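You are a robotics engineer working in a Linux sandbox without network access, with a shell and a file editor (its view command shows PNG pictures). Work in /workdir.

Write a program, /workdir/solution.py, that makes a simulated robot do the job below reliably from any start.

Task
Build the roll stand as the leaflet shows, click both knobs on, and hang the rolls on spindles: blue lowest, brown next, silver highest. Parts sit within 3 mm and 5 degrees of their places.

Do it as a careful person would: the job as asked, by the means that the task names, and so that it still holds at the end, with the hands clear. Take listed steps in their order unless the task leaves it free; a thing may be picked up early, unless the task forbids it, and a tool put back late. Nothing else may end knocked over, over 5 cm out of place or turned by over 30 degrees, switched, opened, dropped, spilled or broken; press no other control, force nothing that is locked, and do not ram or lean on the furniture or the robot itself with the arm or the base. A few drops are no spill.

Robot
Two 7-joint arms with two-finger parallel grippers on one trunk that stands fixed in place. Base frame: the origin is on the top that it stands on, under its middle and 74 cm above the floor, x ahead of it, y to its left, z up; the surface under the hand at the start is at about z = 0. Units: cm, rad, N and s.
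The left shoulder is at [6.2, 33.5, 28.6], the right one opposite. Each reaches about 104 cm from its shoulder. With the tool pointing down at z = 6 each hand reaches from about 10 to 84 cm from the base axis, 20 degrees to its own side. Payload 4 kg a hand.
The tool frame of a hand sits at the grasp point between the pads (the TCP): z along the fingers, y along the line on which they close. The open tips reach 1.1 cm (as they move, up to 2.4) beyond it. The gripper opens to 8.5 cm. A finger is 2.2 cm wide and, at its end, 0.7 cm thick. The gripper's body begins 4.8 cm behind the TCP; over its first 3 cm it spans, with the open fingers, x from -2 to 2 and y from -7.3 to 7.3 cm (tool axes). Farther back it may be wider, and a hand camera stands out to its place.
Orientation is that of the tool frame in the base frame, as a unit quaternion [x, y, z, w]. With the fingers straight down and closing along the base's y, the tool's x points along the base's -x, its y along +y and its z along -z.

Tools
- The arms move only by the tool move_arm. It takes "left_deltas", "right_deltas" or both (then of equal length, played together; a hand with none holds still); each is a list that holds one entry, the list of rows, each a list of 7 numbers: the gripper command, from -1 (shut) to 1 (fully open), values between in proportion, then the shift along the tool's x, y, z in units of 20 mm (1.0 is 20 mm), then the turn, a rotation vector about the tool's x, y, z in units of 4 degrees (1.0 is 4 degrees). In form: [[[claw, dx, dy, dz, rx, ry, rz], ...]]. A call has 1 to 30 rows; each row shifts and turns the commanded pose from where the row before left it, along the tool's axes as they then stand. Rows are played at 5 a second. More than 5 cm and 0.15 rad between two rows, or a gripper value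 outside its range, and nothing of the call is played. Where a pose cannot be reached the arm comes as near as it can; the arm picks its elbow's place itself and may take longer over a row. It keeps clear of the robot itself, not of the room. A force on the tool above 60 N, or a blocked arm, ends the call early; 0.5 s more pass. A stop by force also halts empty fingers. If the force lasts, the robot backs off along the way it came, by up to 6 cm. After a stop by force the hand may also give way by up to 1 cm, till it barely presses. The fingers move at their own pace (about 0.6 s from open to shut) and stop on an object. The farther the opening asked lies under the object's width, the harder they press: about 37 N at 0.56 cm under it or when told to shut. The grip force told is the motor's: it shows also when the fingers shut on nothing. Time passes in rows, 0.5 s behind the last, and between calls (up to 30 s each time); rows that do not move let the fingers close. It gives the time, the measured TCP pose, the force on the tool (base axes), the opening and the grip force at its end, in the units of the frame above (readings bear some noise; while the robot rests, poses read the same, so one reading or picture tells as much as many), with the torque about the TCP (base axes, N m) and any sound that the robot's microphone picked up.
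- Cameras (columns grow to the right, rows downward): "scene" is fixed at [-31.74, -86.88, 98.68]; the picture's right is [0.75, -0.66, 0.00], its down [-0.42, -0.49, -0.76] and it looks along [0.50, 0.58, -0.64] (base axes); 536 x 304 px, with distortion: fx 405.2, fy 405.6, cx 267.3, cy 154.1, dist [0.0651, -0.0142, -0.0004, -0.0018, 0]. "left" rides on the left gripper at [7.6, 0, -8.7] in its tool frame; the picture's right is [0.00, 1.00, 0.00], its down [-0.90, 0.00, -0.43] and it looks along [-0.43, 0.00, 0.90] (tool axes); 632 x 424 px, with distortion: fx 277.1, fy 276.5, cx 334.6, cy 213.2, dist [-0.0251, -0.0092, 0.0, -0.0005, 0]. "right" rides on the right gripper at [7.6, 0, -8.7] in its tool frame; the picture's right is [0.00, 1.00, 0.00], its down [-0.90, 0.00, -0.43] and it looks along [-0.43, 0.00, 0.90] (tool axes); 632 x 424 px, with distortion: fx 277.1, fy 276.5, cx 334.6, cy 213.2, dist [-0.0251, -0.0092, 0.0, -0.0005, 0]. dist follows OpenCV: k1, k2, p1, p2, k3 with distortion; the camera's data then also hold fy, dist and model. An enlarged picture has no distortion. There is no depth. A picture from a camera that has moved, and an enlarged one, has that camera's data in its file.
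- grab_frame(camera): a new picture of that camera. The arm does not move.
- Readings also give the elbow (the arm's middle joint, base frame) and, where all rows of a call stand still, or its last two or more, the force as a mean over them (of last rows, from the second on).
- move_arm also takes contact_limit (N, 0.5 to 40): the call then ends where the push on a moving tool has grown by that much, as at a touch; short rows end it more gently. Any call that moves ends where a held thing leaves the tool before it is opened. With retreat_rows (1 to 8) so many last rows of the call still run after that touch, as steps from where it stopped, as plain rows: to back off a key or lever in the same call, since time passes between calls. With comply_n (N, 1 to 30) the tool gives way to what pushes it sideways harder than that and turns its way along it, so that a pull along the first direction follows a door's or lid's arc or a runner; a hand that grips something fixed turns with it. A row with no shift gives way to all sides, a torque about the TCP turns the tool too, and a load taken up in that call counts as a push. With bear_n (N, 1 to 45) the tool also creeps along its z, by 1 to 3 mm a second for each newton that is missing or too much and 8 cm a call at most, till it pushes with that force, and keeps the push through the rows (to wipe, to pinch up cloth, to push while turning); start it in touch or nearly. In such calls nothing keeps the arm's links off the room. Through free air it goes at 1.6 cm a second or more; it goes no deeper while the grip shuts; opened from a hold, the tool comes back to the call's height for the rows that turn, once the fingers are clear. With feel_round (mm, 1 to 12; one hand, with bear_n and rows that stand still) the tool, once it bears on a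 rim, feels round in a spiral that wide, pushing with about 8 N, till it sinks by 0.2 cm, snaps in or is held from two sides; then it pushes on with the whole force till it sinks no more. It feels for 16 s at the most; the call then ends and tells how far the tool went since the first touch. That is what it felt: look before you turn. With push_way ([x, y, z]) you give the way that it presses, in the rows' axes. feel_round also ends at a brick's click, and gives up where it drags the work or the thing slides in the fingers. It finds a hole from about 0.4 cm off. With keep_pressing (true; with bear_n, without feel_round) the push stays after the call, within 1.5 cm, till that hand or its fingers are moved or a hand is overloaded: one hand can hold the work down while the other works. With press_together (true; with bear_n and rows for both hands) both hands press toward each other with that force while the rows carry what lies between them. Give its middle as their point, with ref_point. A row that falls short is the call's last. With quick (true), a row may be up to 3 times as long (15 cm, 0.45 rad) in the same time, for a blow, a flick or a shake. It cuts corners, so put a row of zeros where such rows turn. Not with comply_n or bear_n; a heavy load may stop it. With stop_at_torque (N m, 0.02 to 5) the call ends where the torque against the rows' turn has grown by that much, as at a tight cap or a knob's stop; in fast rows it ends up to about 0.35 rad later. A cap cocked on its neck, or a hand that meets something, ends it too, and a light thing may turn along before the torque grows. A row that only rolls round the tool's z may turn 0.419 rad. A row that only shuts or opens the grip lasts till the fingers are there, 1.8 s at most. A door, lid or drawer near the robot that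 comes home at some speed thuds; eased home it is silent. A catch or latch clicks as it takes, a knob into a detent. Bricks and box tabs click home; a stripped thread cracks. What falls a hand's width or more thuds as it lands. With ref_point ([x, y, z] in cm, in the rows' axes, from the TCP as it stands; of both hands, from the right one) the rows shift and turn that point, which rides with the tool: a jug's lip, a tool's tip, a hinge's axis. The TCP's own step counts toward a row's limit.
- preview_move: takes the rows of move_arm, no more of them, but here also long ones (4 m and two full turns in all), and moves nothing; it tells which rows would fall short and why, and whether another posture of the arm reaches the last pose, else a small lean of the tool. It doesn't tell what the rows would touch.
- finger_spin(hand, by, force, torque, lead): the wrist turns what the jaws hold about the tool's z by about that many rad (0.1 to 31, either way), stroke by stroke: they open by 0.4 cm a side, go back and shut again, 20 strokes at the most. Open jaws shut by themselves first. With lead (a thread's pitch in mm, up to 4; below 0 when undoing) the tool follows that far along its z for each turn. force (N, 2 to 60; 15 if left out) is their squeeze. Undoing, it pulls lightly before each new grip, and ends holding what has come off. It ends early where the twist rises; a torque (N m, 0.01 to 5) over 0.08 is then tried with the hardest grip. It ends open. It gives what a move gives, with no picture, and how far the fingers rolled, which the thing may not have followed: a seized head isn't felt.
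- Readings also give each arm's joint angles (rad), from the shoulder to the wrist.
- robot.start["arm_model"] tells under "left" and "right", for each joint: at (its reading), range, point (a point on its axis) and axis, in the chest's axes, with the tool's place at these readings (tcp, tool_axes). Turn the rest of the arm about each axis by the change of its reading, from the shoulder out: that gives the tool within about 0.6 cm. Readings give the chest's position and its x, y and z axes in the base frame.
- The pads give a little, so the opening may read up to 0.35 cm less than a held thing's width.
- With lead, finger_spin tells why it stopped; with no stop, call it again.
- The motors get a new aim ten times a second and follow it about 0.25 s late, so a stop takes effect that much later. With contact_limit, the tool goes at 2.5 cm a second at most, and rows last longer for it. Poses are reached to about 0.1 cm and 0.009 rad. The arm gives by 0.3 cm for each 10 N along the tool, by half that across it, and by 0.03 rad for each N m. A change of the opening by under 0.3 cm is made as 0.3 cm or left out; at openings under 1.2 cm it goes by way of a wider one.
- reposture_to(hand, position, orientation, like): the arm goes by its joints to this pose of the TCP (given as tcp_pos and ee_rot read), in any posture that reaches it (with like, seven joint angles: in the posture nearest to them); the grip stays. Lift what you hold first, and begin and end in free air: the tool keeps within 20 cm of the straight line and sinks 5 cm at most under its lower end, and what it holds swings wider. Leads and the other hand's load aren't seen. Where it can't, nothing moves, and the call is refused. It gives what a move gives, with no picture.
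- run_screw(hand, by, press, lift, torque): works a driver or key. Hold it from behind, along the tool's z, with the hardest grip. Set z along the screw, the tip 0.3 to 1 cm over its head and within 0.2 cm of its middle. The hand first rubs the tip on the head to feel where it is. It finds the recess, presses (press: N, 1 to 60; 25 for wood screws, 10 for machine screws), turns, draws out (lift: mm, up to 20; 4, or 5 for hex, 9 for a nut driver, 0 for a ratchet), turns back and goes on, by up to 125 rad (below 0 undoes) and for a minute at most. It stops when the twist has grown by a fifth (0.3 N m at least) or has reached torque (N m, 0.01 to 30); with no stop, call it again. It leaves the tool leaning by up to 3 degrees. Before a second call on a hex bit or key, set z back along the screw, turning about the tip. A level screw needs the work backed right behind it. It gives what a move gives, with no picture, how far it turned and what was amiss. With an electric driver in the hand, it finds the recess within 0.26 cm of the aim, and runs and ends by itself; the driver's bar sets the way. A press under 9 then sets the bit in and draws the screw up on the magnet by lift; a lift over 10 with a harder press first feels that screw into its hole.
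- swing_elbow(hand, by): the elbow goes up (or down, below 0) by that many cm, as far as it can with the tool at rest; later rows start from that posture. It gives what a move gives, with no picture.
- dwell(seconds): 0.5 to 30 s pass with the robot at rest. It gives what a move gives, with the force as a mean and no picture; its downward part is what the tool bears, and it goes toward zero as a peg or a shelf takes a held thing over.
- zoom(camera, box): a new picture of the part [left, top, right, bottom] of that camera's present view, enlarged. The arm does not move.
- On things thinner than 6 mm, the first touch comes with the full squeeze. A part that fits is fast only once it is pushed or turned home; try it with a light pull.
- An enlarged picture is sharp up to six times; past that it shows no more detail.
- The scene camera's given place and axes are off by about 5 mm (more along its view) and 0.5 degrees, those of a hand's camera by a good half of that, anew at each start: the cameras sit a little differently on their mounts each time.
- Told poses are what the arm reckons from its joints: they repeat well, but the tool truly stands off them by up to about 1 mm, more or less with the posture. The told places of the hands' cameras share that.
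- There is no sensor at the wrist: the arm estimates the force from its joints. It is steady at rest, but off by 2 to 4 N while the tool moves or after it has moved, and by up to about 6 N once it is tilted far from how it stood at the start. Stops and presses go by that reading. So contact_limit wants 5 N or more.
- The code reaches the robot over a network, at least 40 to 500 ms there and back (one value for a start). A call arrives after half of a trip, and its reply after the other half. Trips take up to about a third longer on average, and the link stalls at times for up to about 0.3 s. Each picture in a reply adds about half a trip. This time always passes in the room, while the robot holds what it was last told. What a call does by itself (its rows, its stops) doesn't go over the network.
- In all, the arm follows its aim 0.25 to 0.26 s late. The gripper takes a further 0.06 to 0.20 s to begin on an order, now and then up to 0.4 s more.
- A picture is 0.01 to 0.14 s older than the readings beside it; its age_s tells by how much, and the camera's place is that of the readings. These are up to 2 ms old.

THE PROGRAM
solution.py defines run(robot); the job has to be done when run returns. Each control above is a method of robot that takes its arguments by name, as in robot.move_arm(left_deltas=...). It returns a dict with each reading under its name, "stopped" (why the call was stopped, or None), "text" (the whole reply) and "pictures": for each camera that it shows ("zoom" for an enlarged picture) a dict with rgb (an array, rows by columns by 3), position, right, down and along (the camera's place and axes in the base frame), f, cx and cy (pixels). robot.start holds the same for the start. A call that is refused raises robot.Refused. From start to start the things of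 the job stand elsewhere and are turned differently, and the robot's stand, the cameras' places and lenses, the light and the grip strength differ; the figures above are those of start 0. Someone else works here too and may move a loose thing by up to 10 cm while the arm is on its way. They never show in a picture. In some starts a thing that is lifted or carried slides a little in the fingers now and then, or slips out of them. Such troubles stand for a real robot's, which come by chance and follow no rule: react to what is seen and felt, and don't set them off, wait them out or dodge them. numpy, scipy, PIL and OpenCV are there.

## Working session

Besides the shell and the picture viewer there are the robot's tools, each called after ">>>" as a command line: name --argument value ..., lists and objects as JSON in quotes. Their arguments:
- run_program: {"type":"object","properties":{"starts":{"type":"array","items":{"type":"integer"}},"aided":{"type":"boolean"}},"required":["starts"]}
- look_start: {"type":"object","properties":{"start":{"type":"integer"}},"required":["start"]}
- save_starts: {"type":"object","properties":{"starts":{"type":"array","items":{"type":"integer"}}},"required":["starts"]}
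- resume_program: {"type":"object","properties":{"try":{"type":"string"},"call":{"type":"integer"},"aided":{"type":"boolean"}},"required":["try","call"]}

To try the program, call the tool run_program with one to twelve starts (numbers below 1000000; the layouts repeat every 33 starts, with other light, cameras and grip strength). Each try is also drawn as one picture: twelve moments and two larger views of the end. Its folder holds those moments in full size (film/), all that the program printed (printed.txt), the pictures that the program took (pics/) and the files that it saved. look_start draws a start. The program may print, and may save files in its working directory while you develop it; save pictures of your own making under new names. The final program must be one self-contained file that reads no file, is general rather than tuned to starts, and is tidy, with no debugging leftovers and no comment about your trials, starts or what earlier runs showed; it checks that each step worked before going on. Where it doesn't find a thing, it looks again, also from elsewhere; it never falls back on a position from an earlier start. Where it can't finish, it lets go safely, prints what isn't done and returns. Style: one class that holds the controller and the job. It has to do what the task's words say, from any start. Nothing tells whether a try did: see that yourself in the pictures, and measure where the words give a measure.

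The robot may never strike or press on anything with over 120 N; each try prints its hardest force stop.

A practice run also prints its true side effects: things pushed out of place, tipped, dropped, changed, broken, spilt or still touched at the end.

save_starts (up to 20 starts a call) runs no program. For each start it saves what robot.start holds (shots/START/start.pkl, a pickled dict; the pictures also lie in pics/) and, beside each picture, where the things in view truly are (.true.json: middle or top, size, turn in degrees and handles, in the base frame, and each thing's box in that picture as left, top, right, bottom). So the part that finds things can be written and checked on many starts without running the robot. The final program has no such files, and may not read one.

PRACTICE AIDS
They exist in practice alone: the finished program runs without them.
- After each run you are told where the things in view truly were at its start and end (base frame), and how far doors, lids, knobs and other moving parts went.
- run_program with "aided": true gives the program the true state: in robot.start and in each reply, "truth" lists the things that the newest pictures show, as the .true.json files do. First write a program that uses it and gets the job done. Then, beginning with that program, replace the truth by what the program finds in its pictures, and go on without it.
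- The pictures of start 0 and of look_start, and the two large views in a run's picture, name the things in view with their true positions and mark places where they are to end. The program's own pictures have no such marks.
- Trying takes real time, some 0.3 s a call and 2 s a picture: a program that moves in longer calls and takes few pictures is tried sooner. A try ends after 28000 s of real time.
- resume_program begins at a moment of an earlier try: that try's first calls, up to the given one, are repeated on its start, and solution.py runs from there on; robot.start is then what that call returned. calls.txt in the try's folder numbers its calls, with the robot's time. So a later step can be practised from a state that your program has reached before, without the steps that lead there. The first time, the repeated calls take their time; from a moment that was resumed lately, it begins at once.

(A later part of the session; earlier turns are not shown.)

```bash
cd /workdir; cat dev/p2_arm.py
```

```text
class RollStand:
    """The robot's controller and the job."""

    def __init__(self, robot):
        self.robot = robot
        self.arms = {hand: self.arm_model(hand) for hand in HANDS}
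        self.joints, self.tool, self.width = {}, {}, {}
        self.read(robot.start)
        self.asked = {hand: OPEN for hand in HANDS}
        self.holds = {hand: [] for hand in HANDS}
        pictures = robot.start["pictures"]
        self.camera = {hand: inverse(self.tool[hand]) @ frame(*[pictures[hand][key] for key in ("right", "down", "position")])
                       for hand in HANDS}
        self.mount = {hand: np.eye(4) for hand in HANDS}
        self.white = {}
        self.refused = {hand: [] for hand in HANDS}
        self.shunned = []
        self.heard = ""
        self.parts = {}
        self.fixtures, self.limits = [], []
        self.steps = [(kind, place) for kind, places in PLACES.items() for place in places]
        self.stand_checked = False

    @staticmethod
    def new_part(kind, pose, name=None):
        return Record(name=name or kind, kind=kind, shape=SHAPES[kind], pose=pose, hold=None, grip=None, taken=None,
                      home=None, place=None, lost=False, strayed=False)

    # ------------------------------------------------------------ the arms' model

    def arm_model(self, hand):
        """Joint axes and tool pose with all joints at zero, where the arm points straight up."""
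        told = self.robot.start["arm_model"][hand]
        chest = shift(*self.robot.start["chest position"])
        chest[:3, :3] = np.transpose(self.robot.start["chest axes"])
        points, axes = [], []
        for point, axis, at in zip(told["point"], unit(told["axis"]), told["at"]):
            points.append(moved(chest, np.array(point)))
            axes.append(chest[:3, :3] @ axis)
            chest = chest @ shift(*point) @ turn(axis, -np.degrees(at)) @ inverse(shift(*point))
        points, axes = np.array(points), np.array(axes)
        skew = np.zeros((7, 4, 4))
        skew[:, :3, :3] = np.cross(np.eye(3), axes[:, None])
        skew[:, :3, 3] = np.cross(points, axes)
        tool = chest @ frame(*told["tool_axes"][:2], told["tcp"])
        low, high = np.transpose(told["range"])
        return Record(points=np.c_[points, np.ones(7)], axes=axes, skew=skew, square=skew @ skew, tool=tool,
                      low=np.maximum(low + 0.06, [-9, -9, -9, 0.3, -9, -9, -9]), high=high - [.06, .06, .06, .03, .06, .04, .06])

    def forward(self, hand, joints):
        """The tool's pose, and a point on each joint's axis and its direction."""
        arm = self.arms[hand]
        links = np.eye(4) + np.sin(joints)[:, None, None] * arm.skew + (1 - np.cos(joints))[:, None, None] * arm.square
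        for k in range(1, 7):
            links[k] = links[k - 1] @ links[k]
        return (links[6] @ arm.tool, np.einsum("kij,kj->ki", links[:, :3], arm.points),
                np.einsum("kij,kj->ki", links[:, :3, :3], arm.axes))

    def follow(self, hand, joints, poses):
        """The postures that the arm takes along these poses, or None where a joint runs out."""
        arm, postures = self.arms[hand], []
        low, high = np.minimum(arm.low, joints), np.maximum(arm.high, joints)
        for pose in poses:
            joints = self.settle(hand, joints, pose)
            if joints is None or np.any(joints < low - 0.01) or np.any(joints > high + 0.01):
                return None
            postures.append(joints)
        return postures

    def settle(self, hand, joints, pose):
        """The posture at this pose that the least joint motion leads to."""
        for _ in range(8):
            tool, points, axes = self.forward(hand, joints)
            error = np.r_[(pose[:3, 3] - tool[:3, 3]) / 100, cv2.Rodrigues(pose[:3, :3] @ tool[:3, :3].T)[0][:, 0]]
            if norm(error) < 5e-4:
                return joints
            jacobian = np.vstack([np.cross(axes, tool[:3, 3] - points).T / 100, axes.T])
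            joints = joints + jacobian.T @ np.linalg.solve(jacobian @ jacobian.T + 1e-5 * np.eye(6), error)
        return None

    def postures(self, hand, pose):
        """Elbow-up postures at this pose, the easiest first."""
        arm = self.arms[hand]
        shoulder = np.r_[arm.points[0, :2], arm.points[1, 2]]
        upper, fore, last = np.diff([arm.points[1, 2], arm.points[3, 2], arm.points[5, 2], arm.tool[2, 3]])
        span = pose[:3, 3] - last * pose[:3, 2] - shoulder
        reach, along = norm(span), unit(span)
        if not 24 < reach < upper + fore - 0.7:
            return []
        foot = (upper ** 2 - fore ** 2 + reach ** 2) / (2 * reach)
        signs = np.sign(arm.axes.sum(1))

        def splits(rotation):
            first, second = np.arctan2(rotation[1, 2], rotation[0, 2]), np.arccos(np.clip(rotation[2, 2], -1, 1))
            third = np.arctan2(rotation[2, 1], -rotation[2, 0])
            return [(first, second, third), (first + np.pi, -second, third + np.pi)]

        found = []
        for swivel in (1, 15, -15, 35, -35, 55, -55):
            aside = turn(along, swivel)[:3, :3] @ unit(Z - along * along[2])
            to_elbow = foot * along + np.sqrt(upper ** 2 - foot ** 2) * aside
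            hinge = unit(np.cross(to_elbow, span))
            first = np.column_stack([np.cross(hinge, unit(to_elbow)), hinge, unit(to_elbow)])
            bend = angle(to_elbow, span - to_elbow)
            rest = (first @ turn(Y, bend)[:3, :3]).T @ pose[:3, :3] @ arm.tool[:3, :3].T
            for a, b in itertools.product(splits(first), splits(rest)):
                joints = (signs * np.r_[a, np.radians(bend), b] + np.pi) % (2 * np.pi) - np.pi
                if np.all(joints > arm.low - 0.05) and np.all(joints < arm.high + 0.05):
                    strain = abs(swivel) / 40 + 0.3 * np.sum(joints[[0, 2, 4]] ** 2) + 0.5 * norm(joints - self.joints[hand])
                    found.append((strain, joints))
        settled = [self.settle(hand, joints, pose) for _, joints in sorted(found, key=lambda item: item[0])[:7]]
        return [q for q in settled if q is not None and np.all(q > arm.low) and np.all(q < arm.high)]

    # ------------------------------------------------------------ room around the arms

    def arm_balls(self, hand, joints):
        """The upper arm and the forearm as rows of x, y, z and radius."""
        points = self.forward(hand, joints)[1]
        centres = np.vstack([np.linspace(points[1], points[3], 9)[2:], np.linspace(points[3], points[5], 8)[1:]])
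        return np.c_[centres, np.r_[np.full(6, 5.5), 7.0, np.full(6, 5.0), 6.0]]

    def trunk_balls(self, margin=0.0):
        """The arms' columns, with a margin, their shoulders, and the mast."""
        balls = [(-0.27 * z, 0, 8 + z, 3.0) for z in range(0, 100, 4)]
        for arm in self.arms.values():
            x, y = arm.points[0, :2]
            balls += [(x, y, z, 4.8 + margin) for z in np.arange(0, 23, 2.0)] + [(x, y, 25.5, 5.8), (x, y, 29, 6.3)]
        return np.array(balls)

    def load_points(self, hand):
        """What this hand carries, as points in the tool's axes."""
        loads = [moved(part.grip, part.shape.points[::3]) for part in self.holds[hand]]
        return np.vstack(loads) if loads else np.zeros((0, 3))

    def coarse_balls(self, hand, joints):
        """An arm in this posture with its hand and its load, in a coarse form."""
        balls = hand_balls(round(self.width[hand], 1))
        fine = balls[:, 3] < 1
        load = self.load_points(hand)[::6]
        balls = np.vstack([balls[~fine], balls[fine][::7] + [0, 0, 0, 0.6], np.c_[load, np.ones(len(load))]])
        return np.vstack([self.arm_balls(hand, joints), carried(self.forward(hand, joints)[0], balls)])

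    def obstacles(self, hand, without=(), alone=False):
        """All that this hand has to keep clear of; alone leaves out the other arm."""
        things = [part for part in list(self.parts.values()) + self.fixtures
                  if part.grip is None and not part.lost and not any(part is left_out for left_out in without)]
        other = [] if alone else [self.coarse_balls(OTHER[hand], self.joints[OTHER[hand]]) + [0, 0, 0, 1.0]]
        return Record(things=things, balls=np.vstack([self.trunk_balls(1.0)] + other))

    def room(self, balls, obstacles):
        """The least distance between these balls and the obstacles."""
        centres, radii = balls[:, :3], balls[:, 3]
        least = min(np.min(centres @ normal - offset - radii) for normal, offset in self.limits)
        low, high = centres.min(0) - 12, centres.max(0) + 12
        for thing in obstacles.things:
            near = norm(centres - moved(thing.pose, thing.shape.middle)) - radii < thing.shape.radius + 4
            if near.any():
                least = min(least, np.min(distance(thing.shape, moved(inverse(thing.pose), centres[near])) - radii[near]))
        others = obstacles.balls[np.all((obstacles.balls[:, :3] > low) & (obstacles.balls[:, :3] < high), axis=1)]
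        return min(least, apart(balls, others))

    def hand_room(self, poses, opening, obstacles, load=None, enough=-np.inf):
        """The least room for the hand and its load over these poses; it gives up below enough."""
        balls = hand_balls(round(opening, 1))
        if load is not None and len(load):
            balls = np.vstack([balls, np.c_[load, np.zeros(len(load))]])
        least = np.inf
        for pose in poses:
            least = min(least, self.room(carried(pose, balls), obstacles))
            if least < enough:
                break
        return least

    def arm_room(self, hand, postures, obstacles):
        """The least room for the arm's links, and between the hand and its own upper arm."""
        least = np.inf
        for joints in postures:
            balls, tool = self.arm_balls(hand, joints), self.forward(hand, joints)[0]
            fist = moved(tool, np.array([[0, 0, 0], [0, 0, -6], [3, 0, -10], [0, 0, -14]]))
            least = min(least, self.room(balls[1:], obstacles), np.min(norm(fist[:, None] - balls[:5, :3])) - 12)
        return least

    def passable(self, hand, joints, stops, obstacles):
        """Whether the arm, in this posture at the first stop, can go on through all the others."""
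        rest = self.follow(hand, joints, line(stops, 3.0))
        return rest is not None and self.arm_room(hand, [joints] + rest[::-2], obstacles) > 1.0

    def posture_for(self, hand, stops, obstacles):
        return next((joints for joints in self.postures(hand, stops[0]) if self.passable(hand, joints, stops, obstacles)), None)

    # ------------------------------------------------------------ moving

    def read(self, reply):
        for hand in HANDS:
            self.joints[hand] = np.array(reply[hand + "_joint angles"])
            self.tool[hand] = shift(*reply[hand + "_tcp_pos"])
            self.tool[hand][:3, :3] = Rotation.from_quat(reply[hand + "_ee_rot"]).as_matrix()
            self.width[hand] = float(np.clip(reply[hand + "_grip_width"], 0, OPEN))
        self.reply = reply

    def carry_on(self, reply):
        """Takes in a reply, and moves what the hands hold along with them."""
        self.read(reply)
        self.heard += str(reply.get("heard", ""))
        for hand in HANDS:
            for part in self.holds[hand]:
                part.pose = self.tool[hand] @ part.grip
        for hand, load in self.holds.items():
            if load and (self.width[hand] < load[0].hold.width - 0.6 or reply[hand + "_grasp_force"] < 1.0):
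                for part in self.unload(hand):
                    part.lost = True
                raise Slip(f"the {load[0].name} slipped out of the {hand} hand")
        return reply["stopped"]

    def unload(self, hand):
        load, self.holds[hand] = self.holds[hand], []
        for part in load:
            part.grip = None
        return load

    def rows(self, hand, poses):
        grip = 2 * self.asked[hand] / OPEN - 1
        steps = [gap(a, b) for a, b in zip([self.tool[hand]] + poses, poses)]
        return [[grip] + [float(v) for v in step / [2, 2, 2, 4, 4, 4]] for step in steps]

    def play(self, hand, poses, **options):
        """Moves the tool through the poses; gives why it did not get to the last, if it did not."""
        while poses:
            poses = line([self.tool[hand], poses[0]], 4.8, 8.4) + poses[1:]
            now, poses = poses[:30], poses[30:]
            if stopped := self.carry_on(self.robot.move_arm(**{hand + "_deltas": [self.rows(hand, now)]}, **options)):
                return stopped
            if norm(gap(self.tool[hand], now[-1]) / [1, 1, 1, 4, 4, 4]) > 1.2:
                return SHORT
        return None

    def move(self, hand, *stops, step=3.0):
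        """A move in free air along straight lines."""
        if stopped := self.play(hand, line([self.tool[hand], *stops], step)):
            raise Trouble(f"the {hand} hand did not get there ({stopped})")

    def home_in(self, hand, pose):
        """A move, and then small ones until the tool stands right at the pose."""
        for _ in range(3):
            off = gap(self.tool[hand], pose)
            if norm(off[:3]) < 0.09 and norm(off[3:]) < 0.3:
                break
            self.move(hand, pose, step=2.0)

    def fingers(self, hand, opening):
        self.asked[hand] = float(np.clip(opening, 0, OPEN))
        self.play(hand, [self.tool[hand]])

    def swung(self, hand, joints):
        """The tool's pose in this posture, but tilted so that a spindle that lies loose in its load is level."""
        pose = self.forward(hand, joints)[0]
        for spindle in self.holds[hand][1:]:
            axis = (pose @ spindle.grip)[:3, 0]
            pose[:3, :3] = turn(unit(np.cross(Z, axis)), 90 - angle(axis, Z))[:3, :3] @ pose[:3, :3]
        return pose

    def sweep_is_clear(self, hand, a, b, obstacles, margin):
        """Whether the arm can swing by its joints from posture a to posture b."""
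        if any(np.abs(swing - [a, b]).max() < 0.25 for swing in self.refused[hand]):
            return False
        count = int(np.abs(b - a).max() / 0.07) + 2
        postures = np.linspace(a, b, count)
        poses = [self.swung(hand, joints) for joints in postures]
        places = np.array([pose[:3, 3] for pose in poses])
        if np.max(norm(places - np.linspace(places[0], places[-1], count))) > 14 or places[:, 2].min() < places[[0, -1], 2].min() - 3:
            return False
        if self.holds[hand][1:] and self.follow(hand, a, poses[::2]) is None:
            return False
        opening, load = self.width[hand], self.load_points(hand)
        need = min(margin, self.hand_room([poses[0], poses[-1]], opening, obstacles, load) - 0.3)
        middle_first = sorted(range(1, count - 1), key=lambda k: (k % 4 > 0, abs(k - count / 2)))
        if self.hand_room([poses[k] for k in middle_first], opening, obstacles, load, need) < need:
            return False
        return self.arm_room(hand, postures[::3], obstacles) > min(1.0, self.arm_room(hand, [a, b], obstacles) - 0.3)

    def route(self, hand, goal, margin, strays=0):
        """Postures that lead from the present one to the goal by clear swings, or None; strays are random ones to try too."""
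        obstacles, start = self.obstacles(hand), self.joints[hand]
        if self.sweep_is_clear(hand, start, goal, obstacles, margin):
            return [goal]
        nodes = [start, goal]
        for end in (start, goal):
            pose = self.forward(hand, end)[0]
            outward = unit((pose[:3, 3] - self.arms[hand].points[0, :3]) * [1, 1, 0])
            inward = (36, 0, 30) - pose[:3, 3]
            for way in (8 * Z, 16 * Z, 26 * Z, -10 * pose[:3, 2], 12 * Z + 10 * outward, 22 * Z + 14 * outward, 10 * unit(inward), 0.7 * inward):
                postures = self.follow(hand, end, line([pose, shift(*way) @ pose]))
                nodes += postures[-1:] if postures else []
        for between in np.linspace(start, goal, 5)[1:-1]:
            pose = self.forward(hand, between)[0]
            for place in (np.r_[pose[:2, 3], 30.0], np.r_[pose[:2, 3], 40.0], np.r_[36.0, 0.5 * pose[1, 3], 36.0]):
                postures = self.follow(hand, between, line([pose, shift(*(place - pose[:3, 3])) @ pose]))
                nodes += postures[-1:] if postures else []
        scatter = np.random.default_rng(0).normal(size=(strays, 7)) * [0.4, 0.25, 0.2, 0.35, 0.3, 0.4, 0.3]
        scatter = np.clip(np.linspace(start, goal, strays) + scatter, self.arms[hand].low, self.arms[hand].high)
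        nodes += [q for q in scatter if 20 < self.forward(hand, q)[0][2, 3] < 60 and self.arm_room(hand, [q], obstacles) > 2]
        opening, load = self.width[hand], self.load_points(hand)
        nodes[2:] = [q for q in nodes[2:] if self.hand_room([self.forward(hand, q)[0]], opening, obstacles, load) > margin]

        def length(i, j):
            return norm((nodes[i] - nodes[j]) * [1, 2, 1, 2, 0.5, 1, 0.3])

        queue, reached = [(0.0, 0.0, [0])], set()
        while queue:
            _, cost, path = heapq.heappop(queue)
            last = path[-1]
            if last in reached or (last and not self.sweep_is_clear(hand, nodes[path[-2]], nodes[last], obstacles, margin)):
                continue
            if last == 1:
                return [nodes[k] for k in path[1:]]
            reached.add(last)
            for k in set(range(len(nodes))) - reached:
                total = cost + length(last, k) + 0.5
                heapq.heappush(queue, (total + length(k, 1), total, path + [k]))
        return None

    def curve(self, hand, a, b):
        """Tool poses, a row apart, along which the joints turn evenly from posture a to posture b."""
        shares = np.linspace(0, 1, 25)
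        poses = [self.swung(hand, a + share * (b - a)) for share in shares]
        ways = np.array([gap(*pair) for pair in zip(poses, poses[1:])])
        rows = np.r_[0, np.cumsum(np.maximum(norm(ways[:, :3]) / 3.6, norm(ways[:, 3:]) / 7) + 1e-6)] * (1.4 if self.holds[hand][1:] else 1)
        marks = np.r_[np.linspace(0.4, rows[-1] - 0.4, int(rows[-1]) + 2) if rows[-1] > 1 else [], rows[-1]]
        return [self.swung(hand, a + share * (b - a)) for share in np.interp(marks, rows, shares)]

    def reposture(self, hand, joints, halves=2):
        """Swings the arm by its joints, if that is refused by halves, but never with a loose spindle; tells whether it did."""
        start, pose = self.joints[hand], self.forward(hand, joints)[0]
        if np.abs(start - joints).max() < 0.1:
            return True
        if self.holds[hand][1:]:
            return False
        try:
            stopped = self.carry_on(self.robot.reposture_to(hand=hand, position=pose[:3, 3].tolist(), like=joints.tolist(),
                                                            orientation=Rotation.from_matrix(pose[:3, :3]).as_quat().tolist()))
        except self.robot.Refused:
            print("  refused", halves, start, joints)  # DEV
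            return halves > 0 and all(self.reposture(hand, to, halves - 1) for to in ((start + joints) / 2, joints))
        if stopped:
            raise Trouble(f"the {hand} arm was stopped on its way ({stopped})")
        return True

    def go_along(self, hand, nodes, stops, alone):
        """Takes the arm through these postures, by rows where they keep it clear; tells whether it got to the end."""
        obstacles = self.obstacles(hand)
        for a, b in zip([self.joints[hand]] + nodes, nodes):
            poses = self.curve(hand, a, b)
            postures = self.follow(hand, self.joints[hand], poses)
            if postures is None or self.arm_room(hand, postures[::2], obstacles) < min(1.0, self.arm_room(hand, [a, b], obstacles) - 0.3):
                stopped = None if self.reposture(hand, a) and self.reposture(hand, b) else SHORT
            else:
                stopped = self.play(hand, poses)
            if stopped == SHORT:
                self.refused[hand] += [np.array([start, b]) for start in (a, self.joints[hand])]
                return False
            if stopped:
                raise Trouble(f"the {hand} arm was stopped on its way ({stopped})")
        elbows = [self.forward(hand, joints)[1][3] for joints in (self.joints[hand], nodes[-1])]
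        if norm(elbows[0] - elbows[1]) > 14 or not self.passable(hand, self.joints[hand], [self.tool[hand], *stops], self.obstacles(hand, alone=alone)):
            if not self.reposture(hand, nodes[-1]):
                self.refused[hand].append(np.array([self.joints[hand], nodes[-1]]))
                return False
        return True

    def find_way(self, hand, goal, stops=(), alone=False):
        """Takes the arm round whatever is in the way to a posture, or one as good for going on through the stops; tells whether it did."""
        for _ in range(4):
            nodes = self.route(hand, goal, 3.0) or self.route(hand, goal, 1.2) or self.route(hand, goal, 1.2, 200)
            if nodes is None or self.go_along(hand, nodes, stops, alone):
                return nodes is not None
        return False

    def travel(self, hand, goal, stops, alone=False):
        if not self.find_way(hand, goal, stops, alone):
            raise Trouble(f"no clear way for the {hand} arm")

    def hanging(self, hand):
        """The tool pointing down, or with a roll as much aslant as keeps that level."""
        grips = [part.grip for part in self.holds[hand] if part.kind in SEATS]
        return DOWN @ turn(Y, sum(np.degrees(np.arctan(grip[2, 0] / grip[0, 0])) for grip in grips))

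    def make_way(self, hand, postures):
        """Takes the other arm aside, if it is low or near where this arm is going to be."""
        other, now = OTHER[hand], self.joints[OTHER[hand]]
        postures = list(np.linspace(self.joints[hand], postures[0], 4)[1:-1]) + list(postures)
        needed = np.vstack([self.coarse_balls(hand, joints) for joints in postures])
        present = apart(needed, self.coarse_balls(other, now)) if self.tool[other][2, 3] > 20 else -np.inf
        if present > 9:
            return
        wall, obstacles, choices = -self.limits[2][1], self.obstacles(other), []
        sides = (wall - 17, wall - 26, wall - 36) if other == "left" else (-24, -32, -44, -56, -66)
        spots = [(x, y, 30) for x in (34, 22, 44) for y in sides if y > wall - 104 or not self.holds[other]]
        for spot, yaw in itertools.product(spots, (heading(-self.tool[other][:3, 0]), -90, 180, 90)):
            pose = shift(*spot) @ turn(Z, yaw) @ self.hanging(other)
            if self.hand_room([pose], self.width[other], obstacles, self.load_points(other)) > 3:
                for joints in self.postures(other, pose)[:2]:
                    free = apart(needed, self.coarse_balls(other, joints))
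                    if free > present + 2 and self.arm_room(other, [joints], obstacles) > 2:
                        choices.append((2 * np.abs(joints - now).max() + 6 * max(abs(joints[6]) - 2.5, 0) - min(free, 14), joints))
        self.travel_to_one(other, choices)

    def travel_to_one(self, hand, choices, before=None):
        """Takes the arm to the cheapest of these postures to which there is a way; tells whether it did."""
        choices = [joints for _, joints in sorted(choices, key=lambda choice: choice[0])]
        for joints, strays in [(joints, 0) for joints in choices[:5]] + [(joints, 200) for joints in choices[:1]]:
            if before:
                before(hand, [joints])
            if self.route(hand, joints, 1.2, strays) and self.find_way(hand, joints):
                return True
        return False

    def visit(self, hand, poses, alone=True):
        """Takes the hand to an early or easy one of these poses, and tells whether it did; if alone, the other arm makes way."""
        obstacles, choices = self.obstacles(hand, alone=alone), []
        for rank, pose in enumerate(poses):
            if len(choices) < 4 and self.hand_room([pose], self.width[hand], obstacles, self.load_points(hand)) > 1.5:
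                joints = self.posture_for(hand, [pose], obstacles)
                if joints is not None:
                    choices.append((0.3 * rank + np.abs(joints - self.joints[hand]).max() + 3 * max(abs(joints[6]) - 2.5, 0), joints))
        return self.travel_to_one(hand, choices, self.make_way if alone else None)

    @contextmanager
    def trying(self, tool):
        """Shuns this pose of the tool for the rest of the step if the attempt fails, unless a slip cut it short."""
        try:
            yield
        except (Trouble, self.robot.Refused) as trouble:
            if not isinstance(trouble, Slip):
                self.shunned.append(tool)
            raise

    def go(self, hand, stops, without=()):
        """Takes the hand to the first of the stops, in a posture that is good for the others."""
        with self.trying(stops[-2]):
            posture = self.posture_for(hand, stops, self.obstacles(hand, without, alone=True))
            if posture is None:
                raise Trouble(f"the {hand} arm cannot reach there")
            self.make_way(hand, [posture] + self.follow(hand, posture, line(stops, 3.0))[::-4])
            self.travel(hand, posture, stops[1:])
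```

```bash
cd /workdir; cat dev/p3_vision.py dev/p4_survey.py
```

```text
    # ------------------------------------------------------------ seeing

    def look(self, hand):
        return self.new_view(hand, self.robot.grab_frame(camera=hand)["pictures"][hand])

    def new_view(self, hand, picture):
        told = self.tool[hand] @ self.camera[hand]
        view = Record(hand=hand, told=told, pose=told @ self.mount[hand], dist=picture.get("dist", np.zeros(5)),
                      focal=np.array([picture["f"], picture.get("fy", picture["f"])]),
                      centre=np.array([picture["cx"], picture["cy"]]),
                      image=cv2.GaussianBlur(np.float32(picture["rgb"]), (0, 0), 0.6))
        view.screen = self.robot_depths(view)
        tints = np.log(cv2.GaussianBlur(view.image, (0, 0), 0.7) + 2)
        view.tints = np.dstack([tints[..., 0] - tints[..., 1], tints[..., 2] - tints[..., 1], tints[..., 1]])
        if hand not in self.white:
            self.white[hand] = self.bench_tint(view)
        view.tints -= np.float32([*self.white[hand][:2], np.percentile(view.tints[::4, ::4, 2], 80)])
        return view

    def robot_depths(self, view):
        """At a quarter of the picture's size, how far off the robot itself blocks the view."""
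        rows, columns = np.indices(np.array(view.image.shape[:2]) // 4 + 1)
        flat = (4 * np.dstack([columns, rows]) - view.centre) / view.focal
        rays = np.float32(unit(np.dstack([flat * (1 - view.dist[0] * np.sum(flat ** 2, -1, keepdims=True)), np.ones(rows.shape)])))
        depths = np.full(rows.shape, 1000, np.float32)
        other = OTHER[view.hand]
        body = hand_balls(round(self.width[other], 1))
        body = body[body[:, 3] > 1]
        balls = np.vstack([self.trunk_balls(), carried(self.tool[other], body)]
                          + [self.arm_balls(hand, self.joints[hand]) for hand in HANDS])
        for centre, radius in zip(moved(inverse(view.pose), balls[:, :3]), balls[:, 3]):
            if centre[2] > 0 and norm(centre) > radius + 2:
                depths[rays @ np.float32(centre) > np.sqrt(centre @ centre - radius ** 2)] = centre[2]
        for hand in HANDS:
            palm = (1.7, [(3.4, -4.8), (3.4, -8.0), (0, -8.0), (0, -4.8)])
            for (half, corners), side in itertools.product(finger_pieces(round(self.width[hand], 1)) + [palm], (-1, 1)):
                corners = np.array([(x, side * y, z) for y, z in corners for x in (-half, half)])
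                pixels, away = project(view, moved(self.tool[hand], corners))
                if away.min() > 0.5:
                    cv2.fillConvexPoly(depths, cv2.convexHull(np.int32(np.clip(pixels * 4, -1e5, 1e5))), 0.0, shift=4)
        return cv2.erode(depths, np.ones((3, 3)))

    @staticmethod
    def bench_tint(view):
        """The commonest light and nearly neutral tint where the bench top lies in the view."""
        points = np.array(list(itertools.product(np.arange(0, 50, 1.5), np.arange(-55, 55, 1.5), [0.0])))
        pixels, depths = project(view, points)
        tints = sample(view.tints, pixels)[in_sight(view, pixels, depths)]
        tints = tints[norm(tints[:, :2] - [0.08, -0.11]) < 0.22]
        tints = tints[tints[:, 2] > np.percentile(tints[:, 2], 55)]
        near = norm((tints[:, None] - tints) / [0.03, 0.04, 0.2]) < 1
        return np.median(tints[near[np.argmax(near.sum(1))]], 0)

    @staticmethod
    def body(parts, spread, axes=None):
        """Parts that move as one, with their leeway along and about the given axes (else the bench's, turned with the part)."""
        if axes is None:
            pose = parts[0].pose
            ahead = pose[:3, 0] if abs(pose[2, 0]) < 0.7 else pose[:3, 1]
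            axes = shift(*moved(pose, parts[0].shape.middle)) @ turn(Z, heading(ahead))
        return Record(parts=parts, spread=np.array(spread, float), axes=axes, went=np.zeros(6),
                      places=[inverse(axes) @ part.pose for part in parts])

    def traces(self, body, view, leeway):
        """For each part of the body that shows, its edges and the colour steps within the leeway of them."""
        for part in body.parts:
            edges = outline(part, view, self.parts.values())
            if len(edges.points) > 3:
                reach = np.clip(np.percentile(norm(leverage(edges, body.axes) * leeway), 80) * 2.5 + 3, 4, 45)
                yield edges, steps_across(view, edges, part.shape.colour, int(reach))

    @staticmethod
    def nudge(body, step):
        body.went = gap(body.axes, body.axes @ motion(body.went) @ motion(step))
        for part, place in zip(body.parts, body.places):
            part.pose = body.axes @ motion(body.went) @ place

    @staticmethod
    def stacked(traces):
        """Offsets, weights and pixels per cm of all traces together."""
        most = max(places.shape[1] for _, (places, _) in traces)
        return ([np.vstack([np.pad(steps[k], ((0, 0), (0, most - steps[k].shape[1]))) for _, steps in traces]) for k in (0, 1)]
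                + [np.concatenate([norm(edges.gain) for edges, _ in traces])])

    def snap(self, body, views, guesses=30):
        """Brings a body from anywhere within its leeway roughly onto its edges."""
        traces = [trace for view in views for trace in self.traces(body, view, body.spread)]
        if traces:
            slopes = np.vstack([leverage(edges, body.axes) for edges, _ in traces])
            firsts = np.random.default_rng(0).normal(size=(guesses, 6)) * body.spread * np.linspace(0, 1.3, guesses)[:, None]
            blur = 0.35 * np.median(norm(slopes * body.spread) / self.stacked(traces)[2])
            some = slice(None, None, len(slopes) // 400 + 1)
            self.nudge(body, align(slopes[some], *[rows[some] for rows in self.stacked(traces)], firsts, -body.went,
                                   body.spread, blur * 0.7 ** np.arange(9)))

    def fit(self, bodies, views, loose=(), mounts=False, blurs=(0.15, 0.04)):
        """Lays the bodies exactly on their edges; loose views, and if asked the cameras' mounts, may give as well."""
        spread = np.concatenate([body.spread for body in bodies] + [[0.07] * 3 + [0.07] * 3] * len(loose)
                                + [[0.25, 0.25, 0.45] + [0.35] * 3] * 2 * mounts)
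        given = np.zeros((len(loose), 6))
        for blur in blurs:
            traces, slopes = [], []
            for (b, body), view in itertools.product(enumerate(bodies), views):
                for edges, steps in self.traces(body, view, np.r_[[blur] * 3, 0, 0, 0]):
                    rows = np.zeros((len(edges.points), len(spread) // 6, 6))
                    rows[:, b] = leverage(edges, body.axes @ motion(body.went))
                    columns = [len(bodies) + k for k, other in enumerate(loose) if other is view]
                    rows[:, columns + [HANDS.index(view.hand) - 2] * mounts] = -leverage(edges, view.pose)[:, None]
                    traces.append((edges, steps))
                    slopes.append(rows.reshape(len(rows), -1))
            if not traces:
                return
            went = np.concatenate([body.went for body in bodies] + list(given)
                                  + [gap(np.eye(4), self.mount[hand]) for hand in HANDS] * mounts)
            step = align(np.vstack(slopes), *self.stacked(traces), np.zeros((1, len(spread))), -went, spread,
                         blur * 0.7 ** np.arange(7)).reshape(-1, 6)
            for body, part_step in zip(bodies, step):
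                self.nudge(body, part_step)
            given += step[len(bodies):len(bodies) + len(loose)]
            for hand, mount_step in zip(HANDS * mounts, step[-2:]):
                self.mount[hand] = self.mount[hand] @ motion(mount_step)
            for view in views:
                view.pose = view.told @ self.mount[view.hand]
            for view, offset in zip(loose, given):
                view.pose = view.pose @ motion(offset)

    def match(self, part, views, claims=None):
        """How well the part shows on all its sides where it is thought to be (0 to 1), and how many cm of edge are in sight."""
        hits, counts = np.zeros(8), np.zeros(8)
        for k, view in enumerate(views):
            edges = outline(part, view, self.parts.values())
            if len(edges.points) > 3:
                places, weights = steps_across(view, edges, part.shape.colour, 4)
                width = np.hypot(1.0, 0.05 * norm(edges.gain))[:, None]
                hit = np.max(weights * np.exp(-0.5 * (places / width) ** 2), 1)
                if claims:
                    hit *= 1 - 0.7 * sample(claims[k], edges.pixels)
                outward = edges.gain @ self.body([part], 0).axes[:3, :3]
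                sides = np.rint(np.arctan2(outward[:, 1], outward[:, 0]) * 4 / np.pi).astype(int) % 8
                hits += np.bincount(sides, hit * np.where(edges.rim, 1.0, 0.3), 8)
                counts += np.bincount(sides, np.where(edges.rim, 1.0, 0.3), 8)
        return (np.sum(np.sqrt(hits)) / (np.sum(np.sqrt(counts)) + 1)) ** 2, counts.sum() * part.shape.step

    def claimed(self, view, but):
        """A mask of the edges in the view that belong to known parts."""
        mask = np.zeros(view.image.shape[:2], np.float32)
        for part in self.parts.values():
            if part is not but:
                edges = outline(part, view, [other for other in self.parts.values() if other is not but])
                along = edges.across[:, ::-1] * [1, -1] * norm(edges.gain)[:, None] * part.shape.step / 2
                cv2.polylines(mask, list(np.int32(np.rint(np.stack([edges.pixels - along, edges.pixels + along], 1)))), False, 1.0, 2)
        return mask

    def plan_view(self, part, views, cells, height):
        """Seen from above at this height: where the part's colour shows, and how strong and which way the edges run."""
        points = np.dstack([cells, np.full(cells.shape[:2], height)])
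        total, count = np.zeros((3,) + cells.shape[:2], np.float32), np.zeros(cells.shape[:2], np.float32)
        for view in views:
            pixels, depths = project(view, points)
            taken = np.max([hull(view, moved(other.pose, other.shape.points)) for other in self.parts.values()
                            if other is not part and other.shape.colour != "grey"] + [hull(view, np.zeros((0, 3)))], 0)
            free = in_sight(view, pixels, depths) & (sample(cv2.dilate(taken, np.ones((5, 5))), pixels) < 0.5)
            tints = sample(cv2.blur(view.tints, (2, 2)), pixels)
            total += free * np.array([likeness(tints, part.shape.colour), *edge_field(tints * [2, 2, 1], 0.06)])
            count += free
        total[0] += 0.1 * (0.2 + 0.7 * total[0].sum() / (count.sum() + 1))
        return total / (count + 0.1)

    def candidates(self, part, rest, views, area, count):
        """The poses in the area at which the part, resting this way, gets the most votes from the views."""
        cells = np.dstack(np.meshgrid(*[np.arange(low - 18, high + 18, CELL) for low, high in area]))
        size = [fft.next_fast_len(n) for n in cells.shape[:2]]
        heights = moved(rest, part.shape.points)[:, 2]
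        layers = np.linspace(heights.min(), heights.max(), 5 if np.ptp(heights) > 6 else 2)
        half = int(part.shape.radius / CELL) + 6
        patch = np.dstack(np.meshgrid(*[CELL / 3 * np.arange(-3 * half - 1, 3 * half + 2)] * 2))
        yaws = np.arange(0, 360 if part.kind == "panel" else 180, max(3, 30 / part.shape.radius))
        votes = np.zeros((len(yaws), *size), np.float32)

        def tally(fields, kernels):
            return fft.irfft2(np.sum(fields * np.conj(fft.rfft2(np.float32(kernels), size)), 0), size)

        for low, high in zip(layers, layers[1:]):
            fields = fft.rfft2(self.plan_view(part, views, cells, (low + high) / 2), size)
            foot = np.float32(np.any([distance(part.shape, moved(inverse(rest), np.dstack([patch, np.full(patch.shape[:2], z)]))) < 0.05
                                      for z in np.linspace(low + 0.15, high - 0.15, 5)], 0))
            for k, yaw in enumerate(yaws):
                turned = cv2.warpAffine(foot, cv2.getRotationMatrix2D([3 * half + 1] * 2, -yaw, 1), foot.shape)
                inside = cv2.resize(turned, [2 * half + 1] * 2, interpolation=cv2.INTER_AREA)
                ring = cv2.dilate(inside, np.ones((7, 7))) - inside
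                votes[k] += tally(fields[:1], [inside / inside.sum() - 0.6 * ring / ring.sum()])
                if len(layers) == 2:
                    facing = np.rint((np.degrees(np.arctan2(*np.gradient(inside))) - yaw) / 90) % 4
                    sides = [edge_field(inside[..., None], 0.3) * (facing == side) for side in range(4)]
                    votes[k] += (sum(np.sqrt(np.maximum(tally(fields[1:], side), 0)) for side in sides)
                                 / sum(np.sqrt(np.hypot(*side).sum()) for side in sides)) ** 2
        votes = np.roll(votes, (half, half), (1, 2))[:, :cells.shape[0], :cells.shape[1]]
        votes[:, np.any((cells < np.transpose(area)[0]) | (cells > np.transpose(area)[1]), -1)] = -9
        poses = []
        for _ in range(count):
            k, row, column = np.unravel_index(np.argmax(votes), votes.shape)
            poses.append(shift(*cells[row, column]) @ turn(Z, yaws[k]) @ rest)
            alike = abs(np.sin(np.radians(yaws - yaws[k]) * 180 / (yaws[-1] + yaws[1]))) < 1.5 / part.shape.radius
            votes[alike] -= 9 * (norm(cells - cells[row, column]) < 2.2)
        return poses

    def free_space(self, part, area):
        """A function that tells, to a cm, how far points are from the bench and all else that this part could rest on."""
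        low, high = np.c_[np.transpose(area) + [[-15], [15]], (-2, 28)].astype(int)
        cells = np.indices(high - low).transpose(1, 2, 3, 0) + low
        things = self.obstacles(HANDS[0], [part], alone=True).things
        free = np.min([cells @ normal - offset for normal, offset in self.limits]
                      + [norm(cells[..., :2] - arm.points[0, :2]) - 4.8 for arm in self.arms.values()]
                      + [distance(thing.shape, moved(inverse(thing.pose), cells)) for thing in things], 0)
        return lambda points: free[tuple(np.moveaxis(np.clip(np.rint(points).astype(int), low, high - 1) - low, -1, 0))]

    def stray_edges(self, part, view, claim):
        """The view's edge field near the part's colour, without what belongs to known parts, the robot or the room."""
        bench = BENCH[np.all([BENCH @ normal >= offset for normal, offset in self.limits], 0)]
        known = np.max([claim, cv2.resize(view.screen, claim.shape[::-1]) < 999, 0.8 - 0.8 * hull(view, bench)]
                       + [hull(view, moved(fixture.pose, fixture.shape.points)) for fixture in self.fixtures], 0)
        weight = (1 - cv2.dilate(known, np.ones((5, 5)))) * (0.1 + cv2.dilate(likeness(view.tints, part.shape.colour), np.ones((5, 5))))
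        return np.float32(edge_field(view.tints * [2, 2, 1], 0.06) * weight).transpose(1, 2, 0)

    def tumbles(self, part, views, claims, area, count):
        """The poses in the area that fit the stray edges best, for a part that may have come to rest in any way."""
        random, many, size = np.random.default_rng(0), 30000, part.shape.radius
        fields = [self.stray_edges(part, view, claim) for view, claim in zip(views, claims)]
        free, corners = self.free_space(part, area), random.choice(part.shape.points, 40) - part.shape.middle
        angles = np.c_[random.uniform(0, 360, many), random.laplace(0, 12, (many, 2)) + [0, 180] * random.integers(2, size=(many, 1))]
        turns = Rotation.from_euler("ZYX", angles, degrees=True)
        lowest = np.min(turns.as_matrix()[:, 2] @ corners.T, 1)
        middles = np.c_[random.uniform(*np.transpose(area), (many, 2)), random.exponential(2.0, many) - lowest]
        for blur, kept in ((7, 500), (7, 400), (5, 300), (5, 200), (3.5, 150), (2.5, 100), (2.5, 60), (1.8, 50), (1.8, count)):
            clear = free(middles[:, None] + corners @ turns.as_matrix().transpose(0, 2, 1)).min(1)
            scores = (sketch_match(part.kind, middles, turns, views, [blur * cv2.GaussianBlur(field, (0, 0), blur) for field in fields])
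                      / (1 + (np.where(clear < 0, clear, clear / 2) / (1 + blur / 7)) ** 4))
            best = unlike(middles, turns, np.argsort(-scores), 2 + size / 4, size, kept)
            strays = random.normal(size=(2, 30, len(best), 3)) * blur / 7 * np.linspace(0, 1.5, 30)[:, None, None]
            strays[0] += strays[0][..., :1] * size / 6 * turns[best].apply(X)
            middles = (middles[best] + strays[0]).reshape(-1, 3)
            turns = Rotation.from_rotvec(strays[1].reshape(-1, 3) / size * 1.3) * turns[np.tile(best, 30)]
        return [frame(*axes.T[:2], middle) @ shift(*-part.shape.middle) for middle, axes in zip(middles[:count], turns[:count].as_matrix())]

    def find(self, part, views, rests, area):
        """Looks for the part all over the area, and next to its like in the rack; gives the match at the best place."""
        claims = [self.claimed(view, part) for view in views]
        guesses = [(pose, spread) for rest, spread in rests
                   for pose in self.candidates(part, rest, views, area, {"panel": 10, "silver": 16}.get(part.kind, 4))]
        guesses += [(other.pose @ shift(z=side * RACK_PITCH) @ turn(Y, flip), rests[0][1]) for other in self.parts.values()
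                    if other is not part and other.kind == part.kind == "panel" for side in (1, -1) for flip in (0, 180)]
        if part.lost:
            spins = {"rail": (0, 90, 180, 270), "tie": (0, 90)}.get(part.kind, (0,))
            guesses += [(pose @ turn(X, spin), TUMBLED) for pose in self.tumbles(part, views, claims, area, 12) for spin in spins]
        if part.lost and part.kind == "spindle":
            guesses += [guess for roll in map(self.parts.get, SEATS) if roll.hold and not roll.lost for guess in in_roll(roll)]
        return self.best_guess(part, views, guesses, claims)

    def best_guess(self, part, views, guesses, claims=None):
        """Leaves the part where it matches best near these poses, each within its leeway; gives that match."""
        found = []
        for part.pose, spread in guesses:
            self.snap(self.body([part], spread), views, 80)
            self.snap(self.body([part], 0.6 * np.array(spread)), views, 80 if part.lost else 30)
            score, seen = self.match(part, views, claims)
            score *= min(1.0, seen / part.shape.radius / 2.5) * (not self.overlaps(part))
            found.append((score * (0.7 if part.lost and self.floats(part) else 1.0), score, part.pose))
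        _, score, part.pose = max(found, key=lambda item: item[0])
        return score

    def gaps(self, part, trays):
        """For each other part, with or without the trays, how far this one's points are from it."""
        points = moved(part.pose, part.shape.points)
        return [distance(other.shape, moved(inverse(other.pose), points)) for other in self.parts.values()
                if other is not part and (trays or other.shape.colour != "grey")]

    def overlaps(self, part):
        """Whether the part would reach deep into the bench or into another part."""
        return moved(part.pose, part.shape.points)[:, 2].min() < -0.7 or any(np.mean(gaps < -0.1) > 0.12 for gaps in self.gaps(part, False))

    def floats(self, part):
        return np.min([moved(part.pose, part.shape.points)[:, 2], *self.gaps(part, True)]) > 0.5

    # ------------------------------------------------------------ finding the parts

    def glance(self, hand, target, reach, lean=0.0, yaws=(-90, -60, -120, -30, -150, 90, 150, 30)):
        """A view of the target from above, in a list that is empty if the hand cannot get there."""
        if self.visit(hand, [viewpoint(target, reach + more, yaw, lean) for more in (0, 5) for yaw in yaws]):
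            return [self.look(hand)]
        return []

    def lookouts(self):
        """Further places to look from: hand and point of the bench."""
        wall = -self.limits[2][1]
        return [("left", (16, min(wall - 14, 54), 0)), ("left", (18, 12, 0)), ("right", (16, -50, 0)), ("right", (18, -14, 0)),
                ("left", (42, wall - 26, 0)), ("right", (42, wall - 90, 0))]

    def views_of(self, spot, reach):
        """Two views of a spot from different sides, by an empty hand if there is one."""
        yaws, views = (-60, -150, -30, -120, -90, 180, 0, 150, 30, 120, 60, 90), []
        poses = [viewpoint(spot, reach + more, yaw, lean) for lean, more, yaw in itertools.product((18, 40, -10), (0, 6), yaws)]
        for hand in sorted(HANDS, key=lambda side: norm(self.arms[side].points[0, :3] - spot) + 100 * len(self.holds[side])):
            while len(views) < 2 and self.visit(hand, poses):
                views.append(self.look(hand))
                poses = [pose for pose in poses if angle(moved(pose, CAMERA) - spot, views[0].pose[:3, 3] - spot) > 22]
        return views

    def locate(self, part, views, rests, area, lookouts):
        """Finds a part, and gives its match; until it is sure it takes more views, of the likeliest place and then from the lookouts."""
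        score = self.find(part, views, rests, area)
        if score < SURE[part.kind]:
            views += self.views_of(part.pose[:3, 3] * [1, 1, 0], 36)
            while (score := self.find(part, views, rests, area)) < SURE[part.kind] and lookouts:
                views += self.glance(*lookouts.pop(0), 44)
        print(part.name, round(score, 2), part.pose[:3, 3].round(1))  # DEV
        return score

    def examine(self, part):
        """Looks closely at a loose part, to tell exactly where it rests, and a knob on which end or side; gives its match."""
        views, found = self.views_of(part.pose[:3, 3], 18 + part.shape.radius), []
        rolling = 3.0 * X * (part.kind in ("panel", "rail", "tie"))
        self.snap(self.body([part], LOOSE + np.r_[0, 0, 0, rolling]), views, 80)
        for part.pose in [shift(*part.pose[:3, 3]) @ stance for stance in STANCES] if part.kind == "knob" else [part.pose]:
            body = self.body([part], np.r_[0.2, 0.2, 0.3, rolling + (0.1, 1.0, 10 / part.shape.radius)])
            self.snap(body, views)
            self.fit([body], views)
            found.append((self.match(part, views)[0], part.pose))
        score, part.pose = max(found, key=lambda item: item[0])
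        print(" examine", part.name, len(views), np.array([s for s, _ in found]), part.pose[:3, 3], part.pose[:3, 0])  # DEV
        if part.kind == "knob":
            if self.wrong_way_round(part, views):
                part.pose = part.pose @ turn(Z, 180)
            if abs(rise := min(KNOB_LEVELS - part.pose[2, 3], key=abs)) < 0.5 or not part.strayed:
                part.pose = shift(z=rise) @ part.pose
        return score

    @staticmethod
    def wrong_way_round(knob, views):
        """Whether the views show the knob's bore, which is dark, where its top is thought to be, or the top for the bore."""
        votes = 0.0
        for view in views:
            facing = unit(moved(inverse(knob.pose), view.pose[:3, 3]))[0]
            rings = np.array([np.c_[np.full(18, np.sign(facing) * KNOB_HEIGHT / 2), circle(radius, (0, 0))] for radius in (0.3, 0.76)])
            inner, outer = sample(view.image[..., 0], project(view, moved(knob.pose, rings))[0])
            dark = np.percentile(inner, 25) < 0.45 * np.median(outer)
            print("  bore %.2f %.2f" % (facing, np.percentile(inner, 25) / np.median(outer)), end="")  # DEV
            votes += (facing if dark else -facing) * (abs(facing) > 0.5)
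        return votes > 0

    def discover(self, name, views, area, lookouts):
        """Finds a part that is not known yet."""
        kind = name.rstrip(" 123")
        part = self.new_part(kind, np.eye(4), name)
        if self.locate(part, views, RESTS[kind], area, lookouts) < 0.7 * SURE[kind]:
            raise Trouble(f"the {name} is nowhere to be seen")
        self.parts[name] = part
        return part

    def survey(self):
        """Finds all parts, and how the cameras sit on the hands."""
        views, near, self.parts, self.fixtures = [], [], {}, [self.new_part("mast foot", np.eye(4))]
        self.limits = [(Z, 19.0), (-X, -62.0), (-Y, -max(50.0, self.robot.start["left_tcp_pos"][1] + 9))]
        for hand, side in (("left", 1), ("right", -1)):
            views += self.glance(hand, (26, 29 * side, 0), 52, yaws=(-35, -60, -10, -90))
        base = self.discover("base", views, [(15, 50), (-30, 40)], [("right", (32, -10, 0)), ("left", (32, 15, 0))])
        middle = base.pose[:3, 3] + BASE_TOP * Z
        self.limits[2] = (-Y, -middle[1] - 56)
        for hand, side in (("right", -1), ("left", 1)):
            near += self.glance(hand, middle, 33, 15, (-60, -40, -80)) + self.glance(hand, middle, 34, 5, (-170, -150, 170, -125))
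            views += self.glance(hand, (35, middle[1] + 32 * side, 0), 47, yaws=(-150, -125, -100, 180))
        self.snap(self.body([base], FLAT), near)
        base.pose = levelled(base.pose)
        self.fit([self.body([base], STILL)], views + near, views + near, mounts=True, blurs=(0.6, 0.4, 0.2, 0.1))
        lookouts, bench = self.lookouts(), [(1, 52), (middle[1] - 62, middle[1] + 62)]
        for name in ("tie", "rail", "spindle 1", "spindle 2", "spindle 3", "blue", "brown", "panel 1", "panel 2"):
            self.discover(name, views, bench, lookouts)
        racked = [part for part in self.parts.values() if part.kind not in SEATS]
        for part in racked:
            rest = RESTS[part.kind][0][0]
            part.pose = levelled(part.pose @ inverse(rest)) @ rest
        self.fit([self.body([part], STILL) for part in racked], views + near, views + near, mounts=True, blurs=(0.3, 0.15, 0.05))
        for name, side in (("left tray", 1), ("right tray", -1)):
            tray = self.discover(name, views, [(22, 45), sorted(middle[1] + side * np.array([20, 52]))], [])
            tray.pose = tray.pose @ turn(Z, -90 * round(heading(tray.pose[:3, 0]) / 90))
        for name in ("knob 1", "knob 2", "silver"):
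            self.discover(name, views, bench, lookouts)
        self.mark_out(views + near)
        for name in ("silver", "blue", "brown", "knob 1", "knob 2"):
            self.examine(self.parts[name])

    def mark_out(self, views):
        """Reckons where the walls are from the trays, and finds the leaflet; where that does not show, its whole row is kept clear."""
        left, right = (self.parts[name].pose[:3, 3] for name in ("left tray", "right tray"))
        middle, leaflet = (left[1] + right[1]) / 2, self.new_part("leaflet", np.eye(4))
        self.limits = [(Z, 0.0), (-X, -right[0] - 38), (-Y, -max(middle + 56, left[1] + 21))]
        guesses = [(shift(right[0] + x, middle + y), (1.0, 1.5, 0.1, 0.1, 0.3, 1.0)) for x in (15.5, 17.5) for y in range(-9, 10, 3)]
        if self.best_guess(leaflet, views, guesses) > SURE["leaflet"]:
            leaflet.pose = shift(x=-0.4) @ levelled(leaflet.pose)
            self.fixtures.append(leaflet)
        else:
            face = unit(np.array([-26.5, 0, 19.3]))
            self.limits.append((face, face[0] * (right[0] + 15)))
        print("leaflet", len(self.fixtures), leaflet.pose[:3, 3])  # DEV

    def find_again(self, part):
        """Looks for a part that has been moved or has fallen, round where it last was and then all over the bench.

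        The walls are only reckoned with a margin, so they give way a little to a part that lies in it.
        """
        last, spot, wall = part.pose, part.pose[:3, 3] * [1, 1, 0], -self.limits[2][1]
        views, rests = self.views_of(spot, 38), RESTS[part.kind] + FALLEN[part.kind]
        if last[2, 3] < 6:
            rests.append((inverse(levelled(last)) @ last, (0.8, 0.8, 0.8, 4.0, 4.0, 2.5)))
        part.strayed = True
        for area, lookouts, enough in (([(at - 24, at + 24) for at in spot[:2]], [], 1.0), ([(1, 60), (wall - 118, wall)], self.lookouts(), 0.7)):
            views += [view for lookout in lookouts for view in self.glance(*lookout, 44)]
            far = self.locate(part, views, rests, area, []) / SURE[part.kind]
            if far > 0.45 and (close := self.examine(part) / SURE[part.kind]) > 0.45 and max(far, close) > enough:
                break
        else:
            part.pose = last
            raise Trouble(f"the {part.name} is nowhere to be seen")
        part.lost = False
        points = moved(part.pose, part.shape.points)
        self.limits[1:] = [(normal, np.clip(np.min(points @ normal) - 0.1, offset - 2.5, offset)) for normal, offset in self.limits[1:]]

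    def find_stand(self):
        """Looks at the stand from above, and all round for it if it has been moved."""
        base = self.parts["base"]
        last, parts = base.pose, self.parts
        views, found = self.views_of(last[:3, 3] + BASE_TOP * Z, 40), []
        self.parts = {name: part for name, part in parts.items() if part.place is None}
        self.find(base, views, RESTS["base"], [(at - 14, at + 14) for at in last[:2, 3]])
        self.parts = parts
        for base.pose in (last, base.pose @ turn(Z, 180 * (angle(base.pose[:3, 0], last[:3, 0]) > 90))):
            stand = self.stand()
            self.snap(stand, views)
            self.fit([stand], views)
            found.append((self.match(base, views)[0], base.pose))
        score, base.pose = max(found, key=lambda item: item[0])
        print("stand", round(score, 2), gap(last, base.pose))  # DEV
        self.stand()
        if score < 0.3 * SURE["base"]:
            raise Trouble("the stand is nowhere to be seen")
        score, seen = self.match(parts["tie"], views)
        if not self.spare("tie") and seen > 15 and score < 0.15 * SURE["tie"]:
            raise Trouble("the stand has come apart, and its parts are no longer in their places")
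        self.stand_checked = True
```

```bash
cd /workdir; sed -n '215,350p' runs/034_start830/calls.txt | cut -c1-200; ls runs/034_start830
```

```text
215 533.2 s move_arm
216 534.8 s move_arm
217 536.2 s move_arm
218 538.0 s move_arm
219 539.4 s move_arm
220 541.0 s move_arm
221 542.6 s move_arm
222 543.2 s grab_frame
223 548.4 s move_arm
224 551.0 s move_arm
225 554.3 s move_arm
226 556.1 s move_arm
227 557.7 s move_arm
228 560.6 s move_arm
229 561.1 s grab_frame
230 565.4 s move_arm
231 565.8 s grab_frame
232 570.9 s move_arm
233 571.4 s grab_frame
234 575.7 s move_arm
235 576.1 s grab_frame
236 587.3 s move_arm
237 588.0 s grab_frame
238 592.2 s move_arm
239 592.7 s grab_frame
240 608.2 s move_arm
241 608.7 s grab_frame
242 613.2 s move_arm
243 613.7 s grab_frame
244 638.8 s move_arm
245 641.4 s move_arm
246 646.0 s move_arm
247 653.2 s move_arm
248 655.0 s move_arm
249 657.1 s move_arm
250 658.4 s move_arm
251 660.0 s move_arm
252 664.0 s move_arm
253 665.6 s move_arm
254 666.8 s move_arm
255 668.2 s move_arm
256 672.2 s move_arm
257 678.0 s move_arm
258 681.6 s move_arm
259 682.1 s grab_frame
260 686.4 s move_arm
261 686.8 s grab_frame
262 692.1 s move_arm
263 692.6 s grab_frame
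264 696.9 s move_arm
265 697.4 s grab_frame
266 709.9 s move_arm
267 710.4 s grab_frame
268 714.8 s move_arm
269 715.3 s grab_frame
270 734.8 s move_arm
271 738.2 s move_arm
272 740.3 s move_arm
273 743.4 s reposture_to
274 743.9 s grab_frame
275 745.6 s move_arm
276 749.5 s move_arm
277 751.1 s move_arm
278 753.6 s move_arm
279 756.8 s move_arm
280 757.3 s grab_frame
281 761.8 s move_arm
282 762.3 s grab_frame
283 767.1 s move_arm
284 767.6 s grab_frame
285 772.0 s move_arm
286 772.6 s grab_frame
287 786.2 s move_arm
288 786.8 s grab_frame
289 791.3 s move_arm
290 791.9 s grab_frame
291 824.1 s move_arm
292 826.6 s move_arm
293 828.8 s move_arm
294 829.3 s grab_frame
295 831.0 s move_arm
296 834.3 s move_arm
297 835.8 s move_arm
298 837.2 s move_arm
299 839.1 s move_arm
300 840.5 s move_arm
301 842.0 s move_arm
302 843.4 s move_arm
303 845.0 s move_arm
304 846.4 s move_arm
305 847.9 s move_arm
306 851.7 s move_arm
307 853.3 s move_arm
308 854.5 s move_arm
309 858.0 s move_arm
310 858.6 s grab_frame
311 863.0 s move_arm
312 863.4 s grab_frame
313 868.6 s move_arm
314 869.1 s grab_frame
315 873.4 s move_arm
316 874.0 s grab_frame
317 886.3 s move_arm
318 886.8 s grab_frame
319 891.2 s move_arm
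320 891.8 s grab_frame
321 923.8 s move_arm
322 931.3 s move_arm
323 933.9 s move_arm
324 935.8 s move_arm
325 936.4 s grab_frame
326 938.1 s move_arm
327 941.1 s move_arm
328 942.5 s move_arm
329 943.9 s move_arm
330 945.4 s move_arm
331 946.8 s move_arm
332 948.3 s move_arm
333 949.7 s move_arm
334 951.3 s move_arm
335 952.8 s move_arm
336 954.3 s move_arm
337 958.5 s move_arm
338 960.0 s move_arm
339 961.2 s move_arm
340 964.4 s move_arm
341 967.0 s reposture_to
342 970.1 s reposture_to
343 970.6 s grab_frame
344 977.5 s move_arm
345 978.0 s grab_frame
346 983.4 s move_arm
347 983.9 s grab_frame
348 988.2 s move_arm
349 988.6 s grab_frame
350 1001.8 s move_arm
calls.txt
film
film.png
pics
printed.txt
solution.py
```

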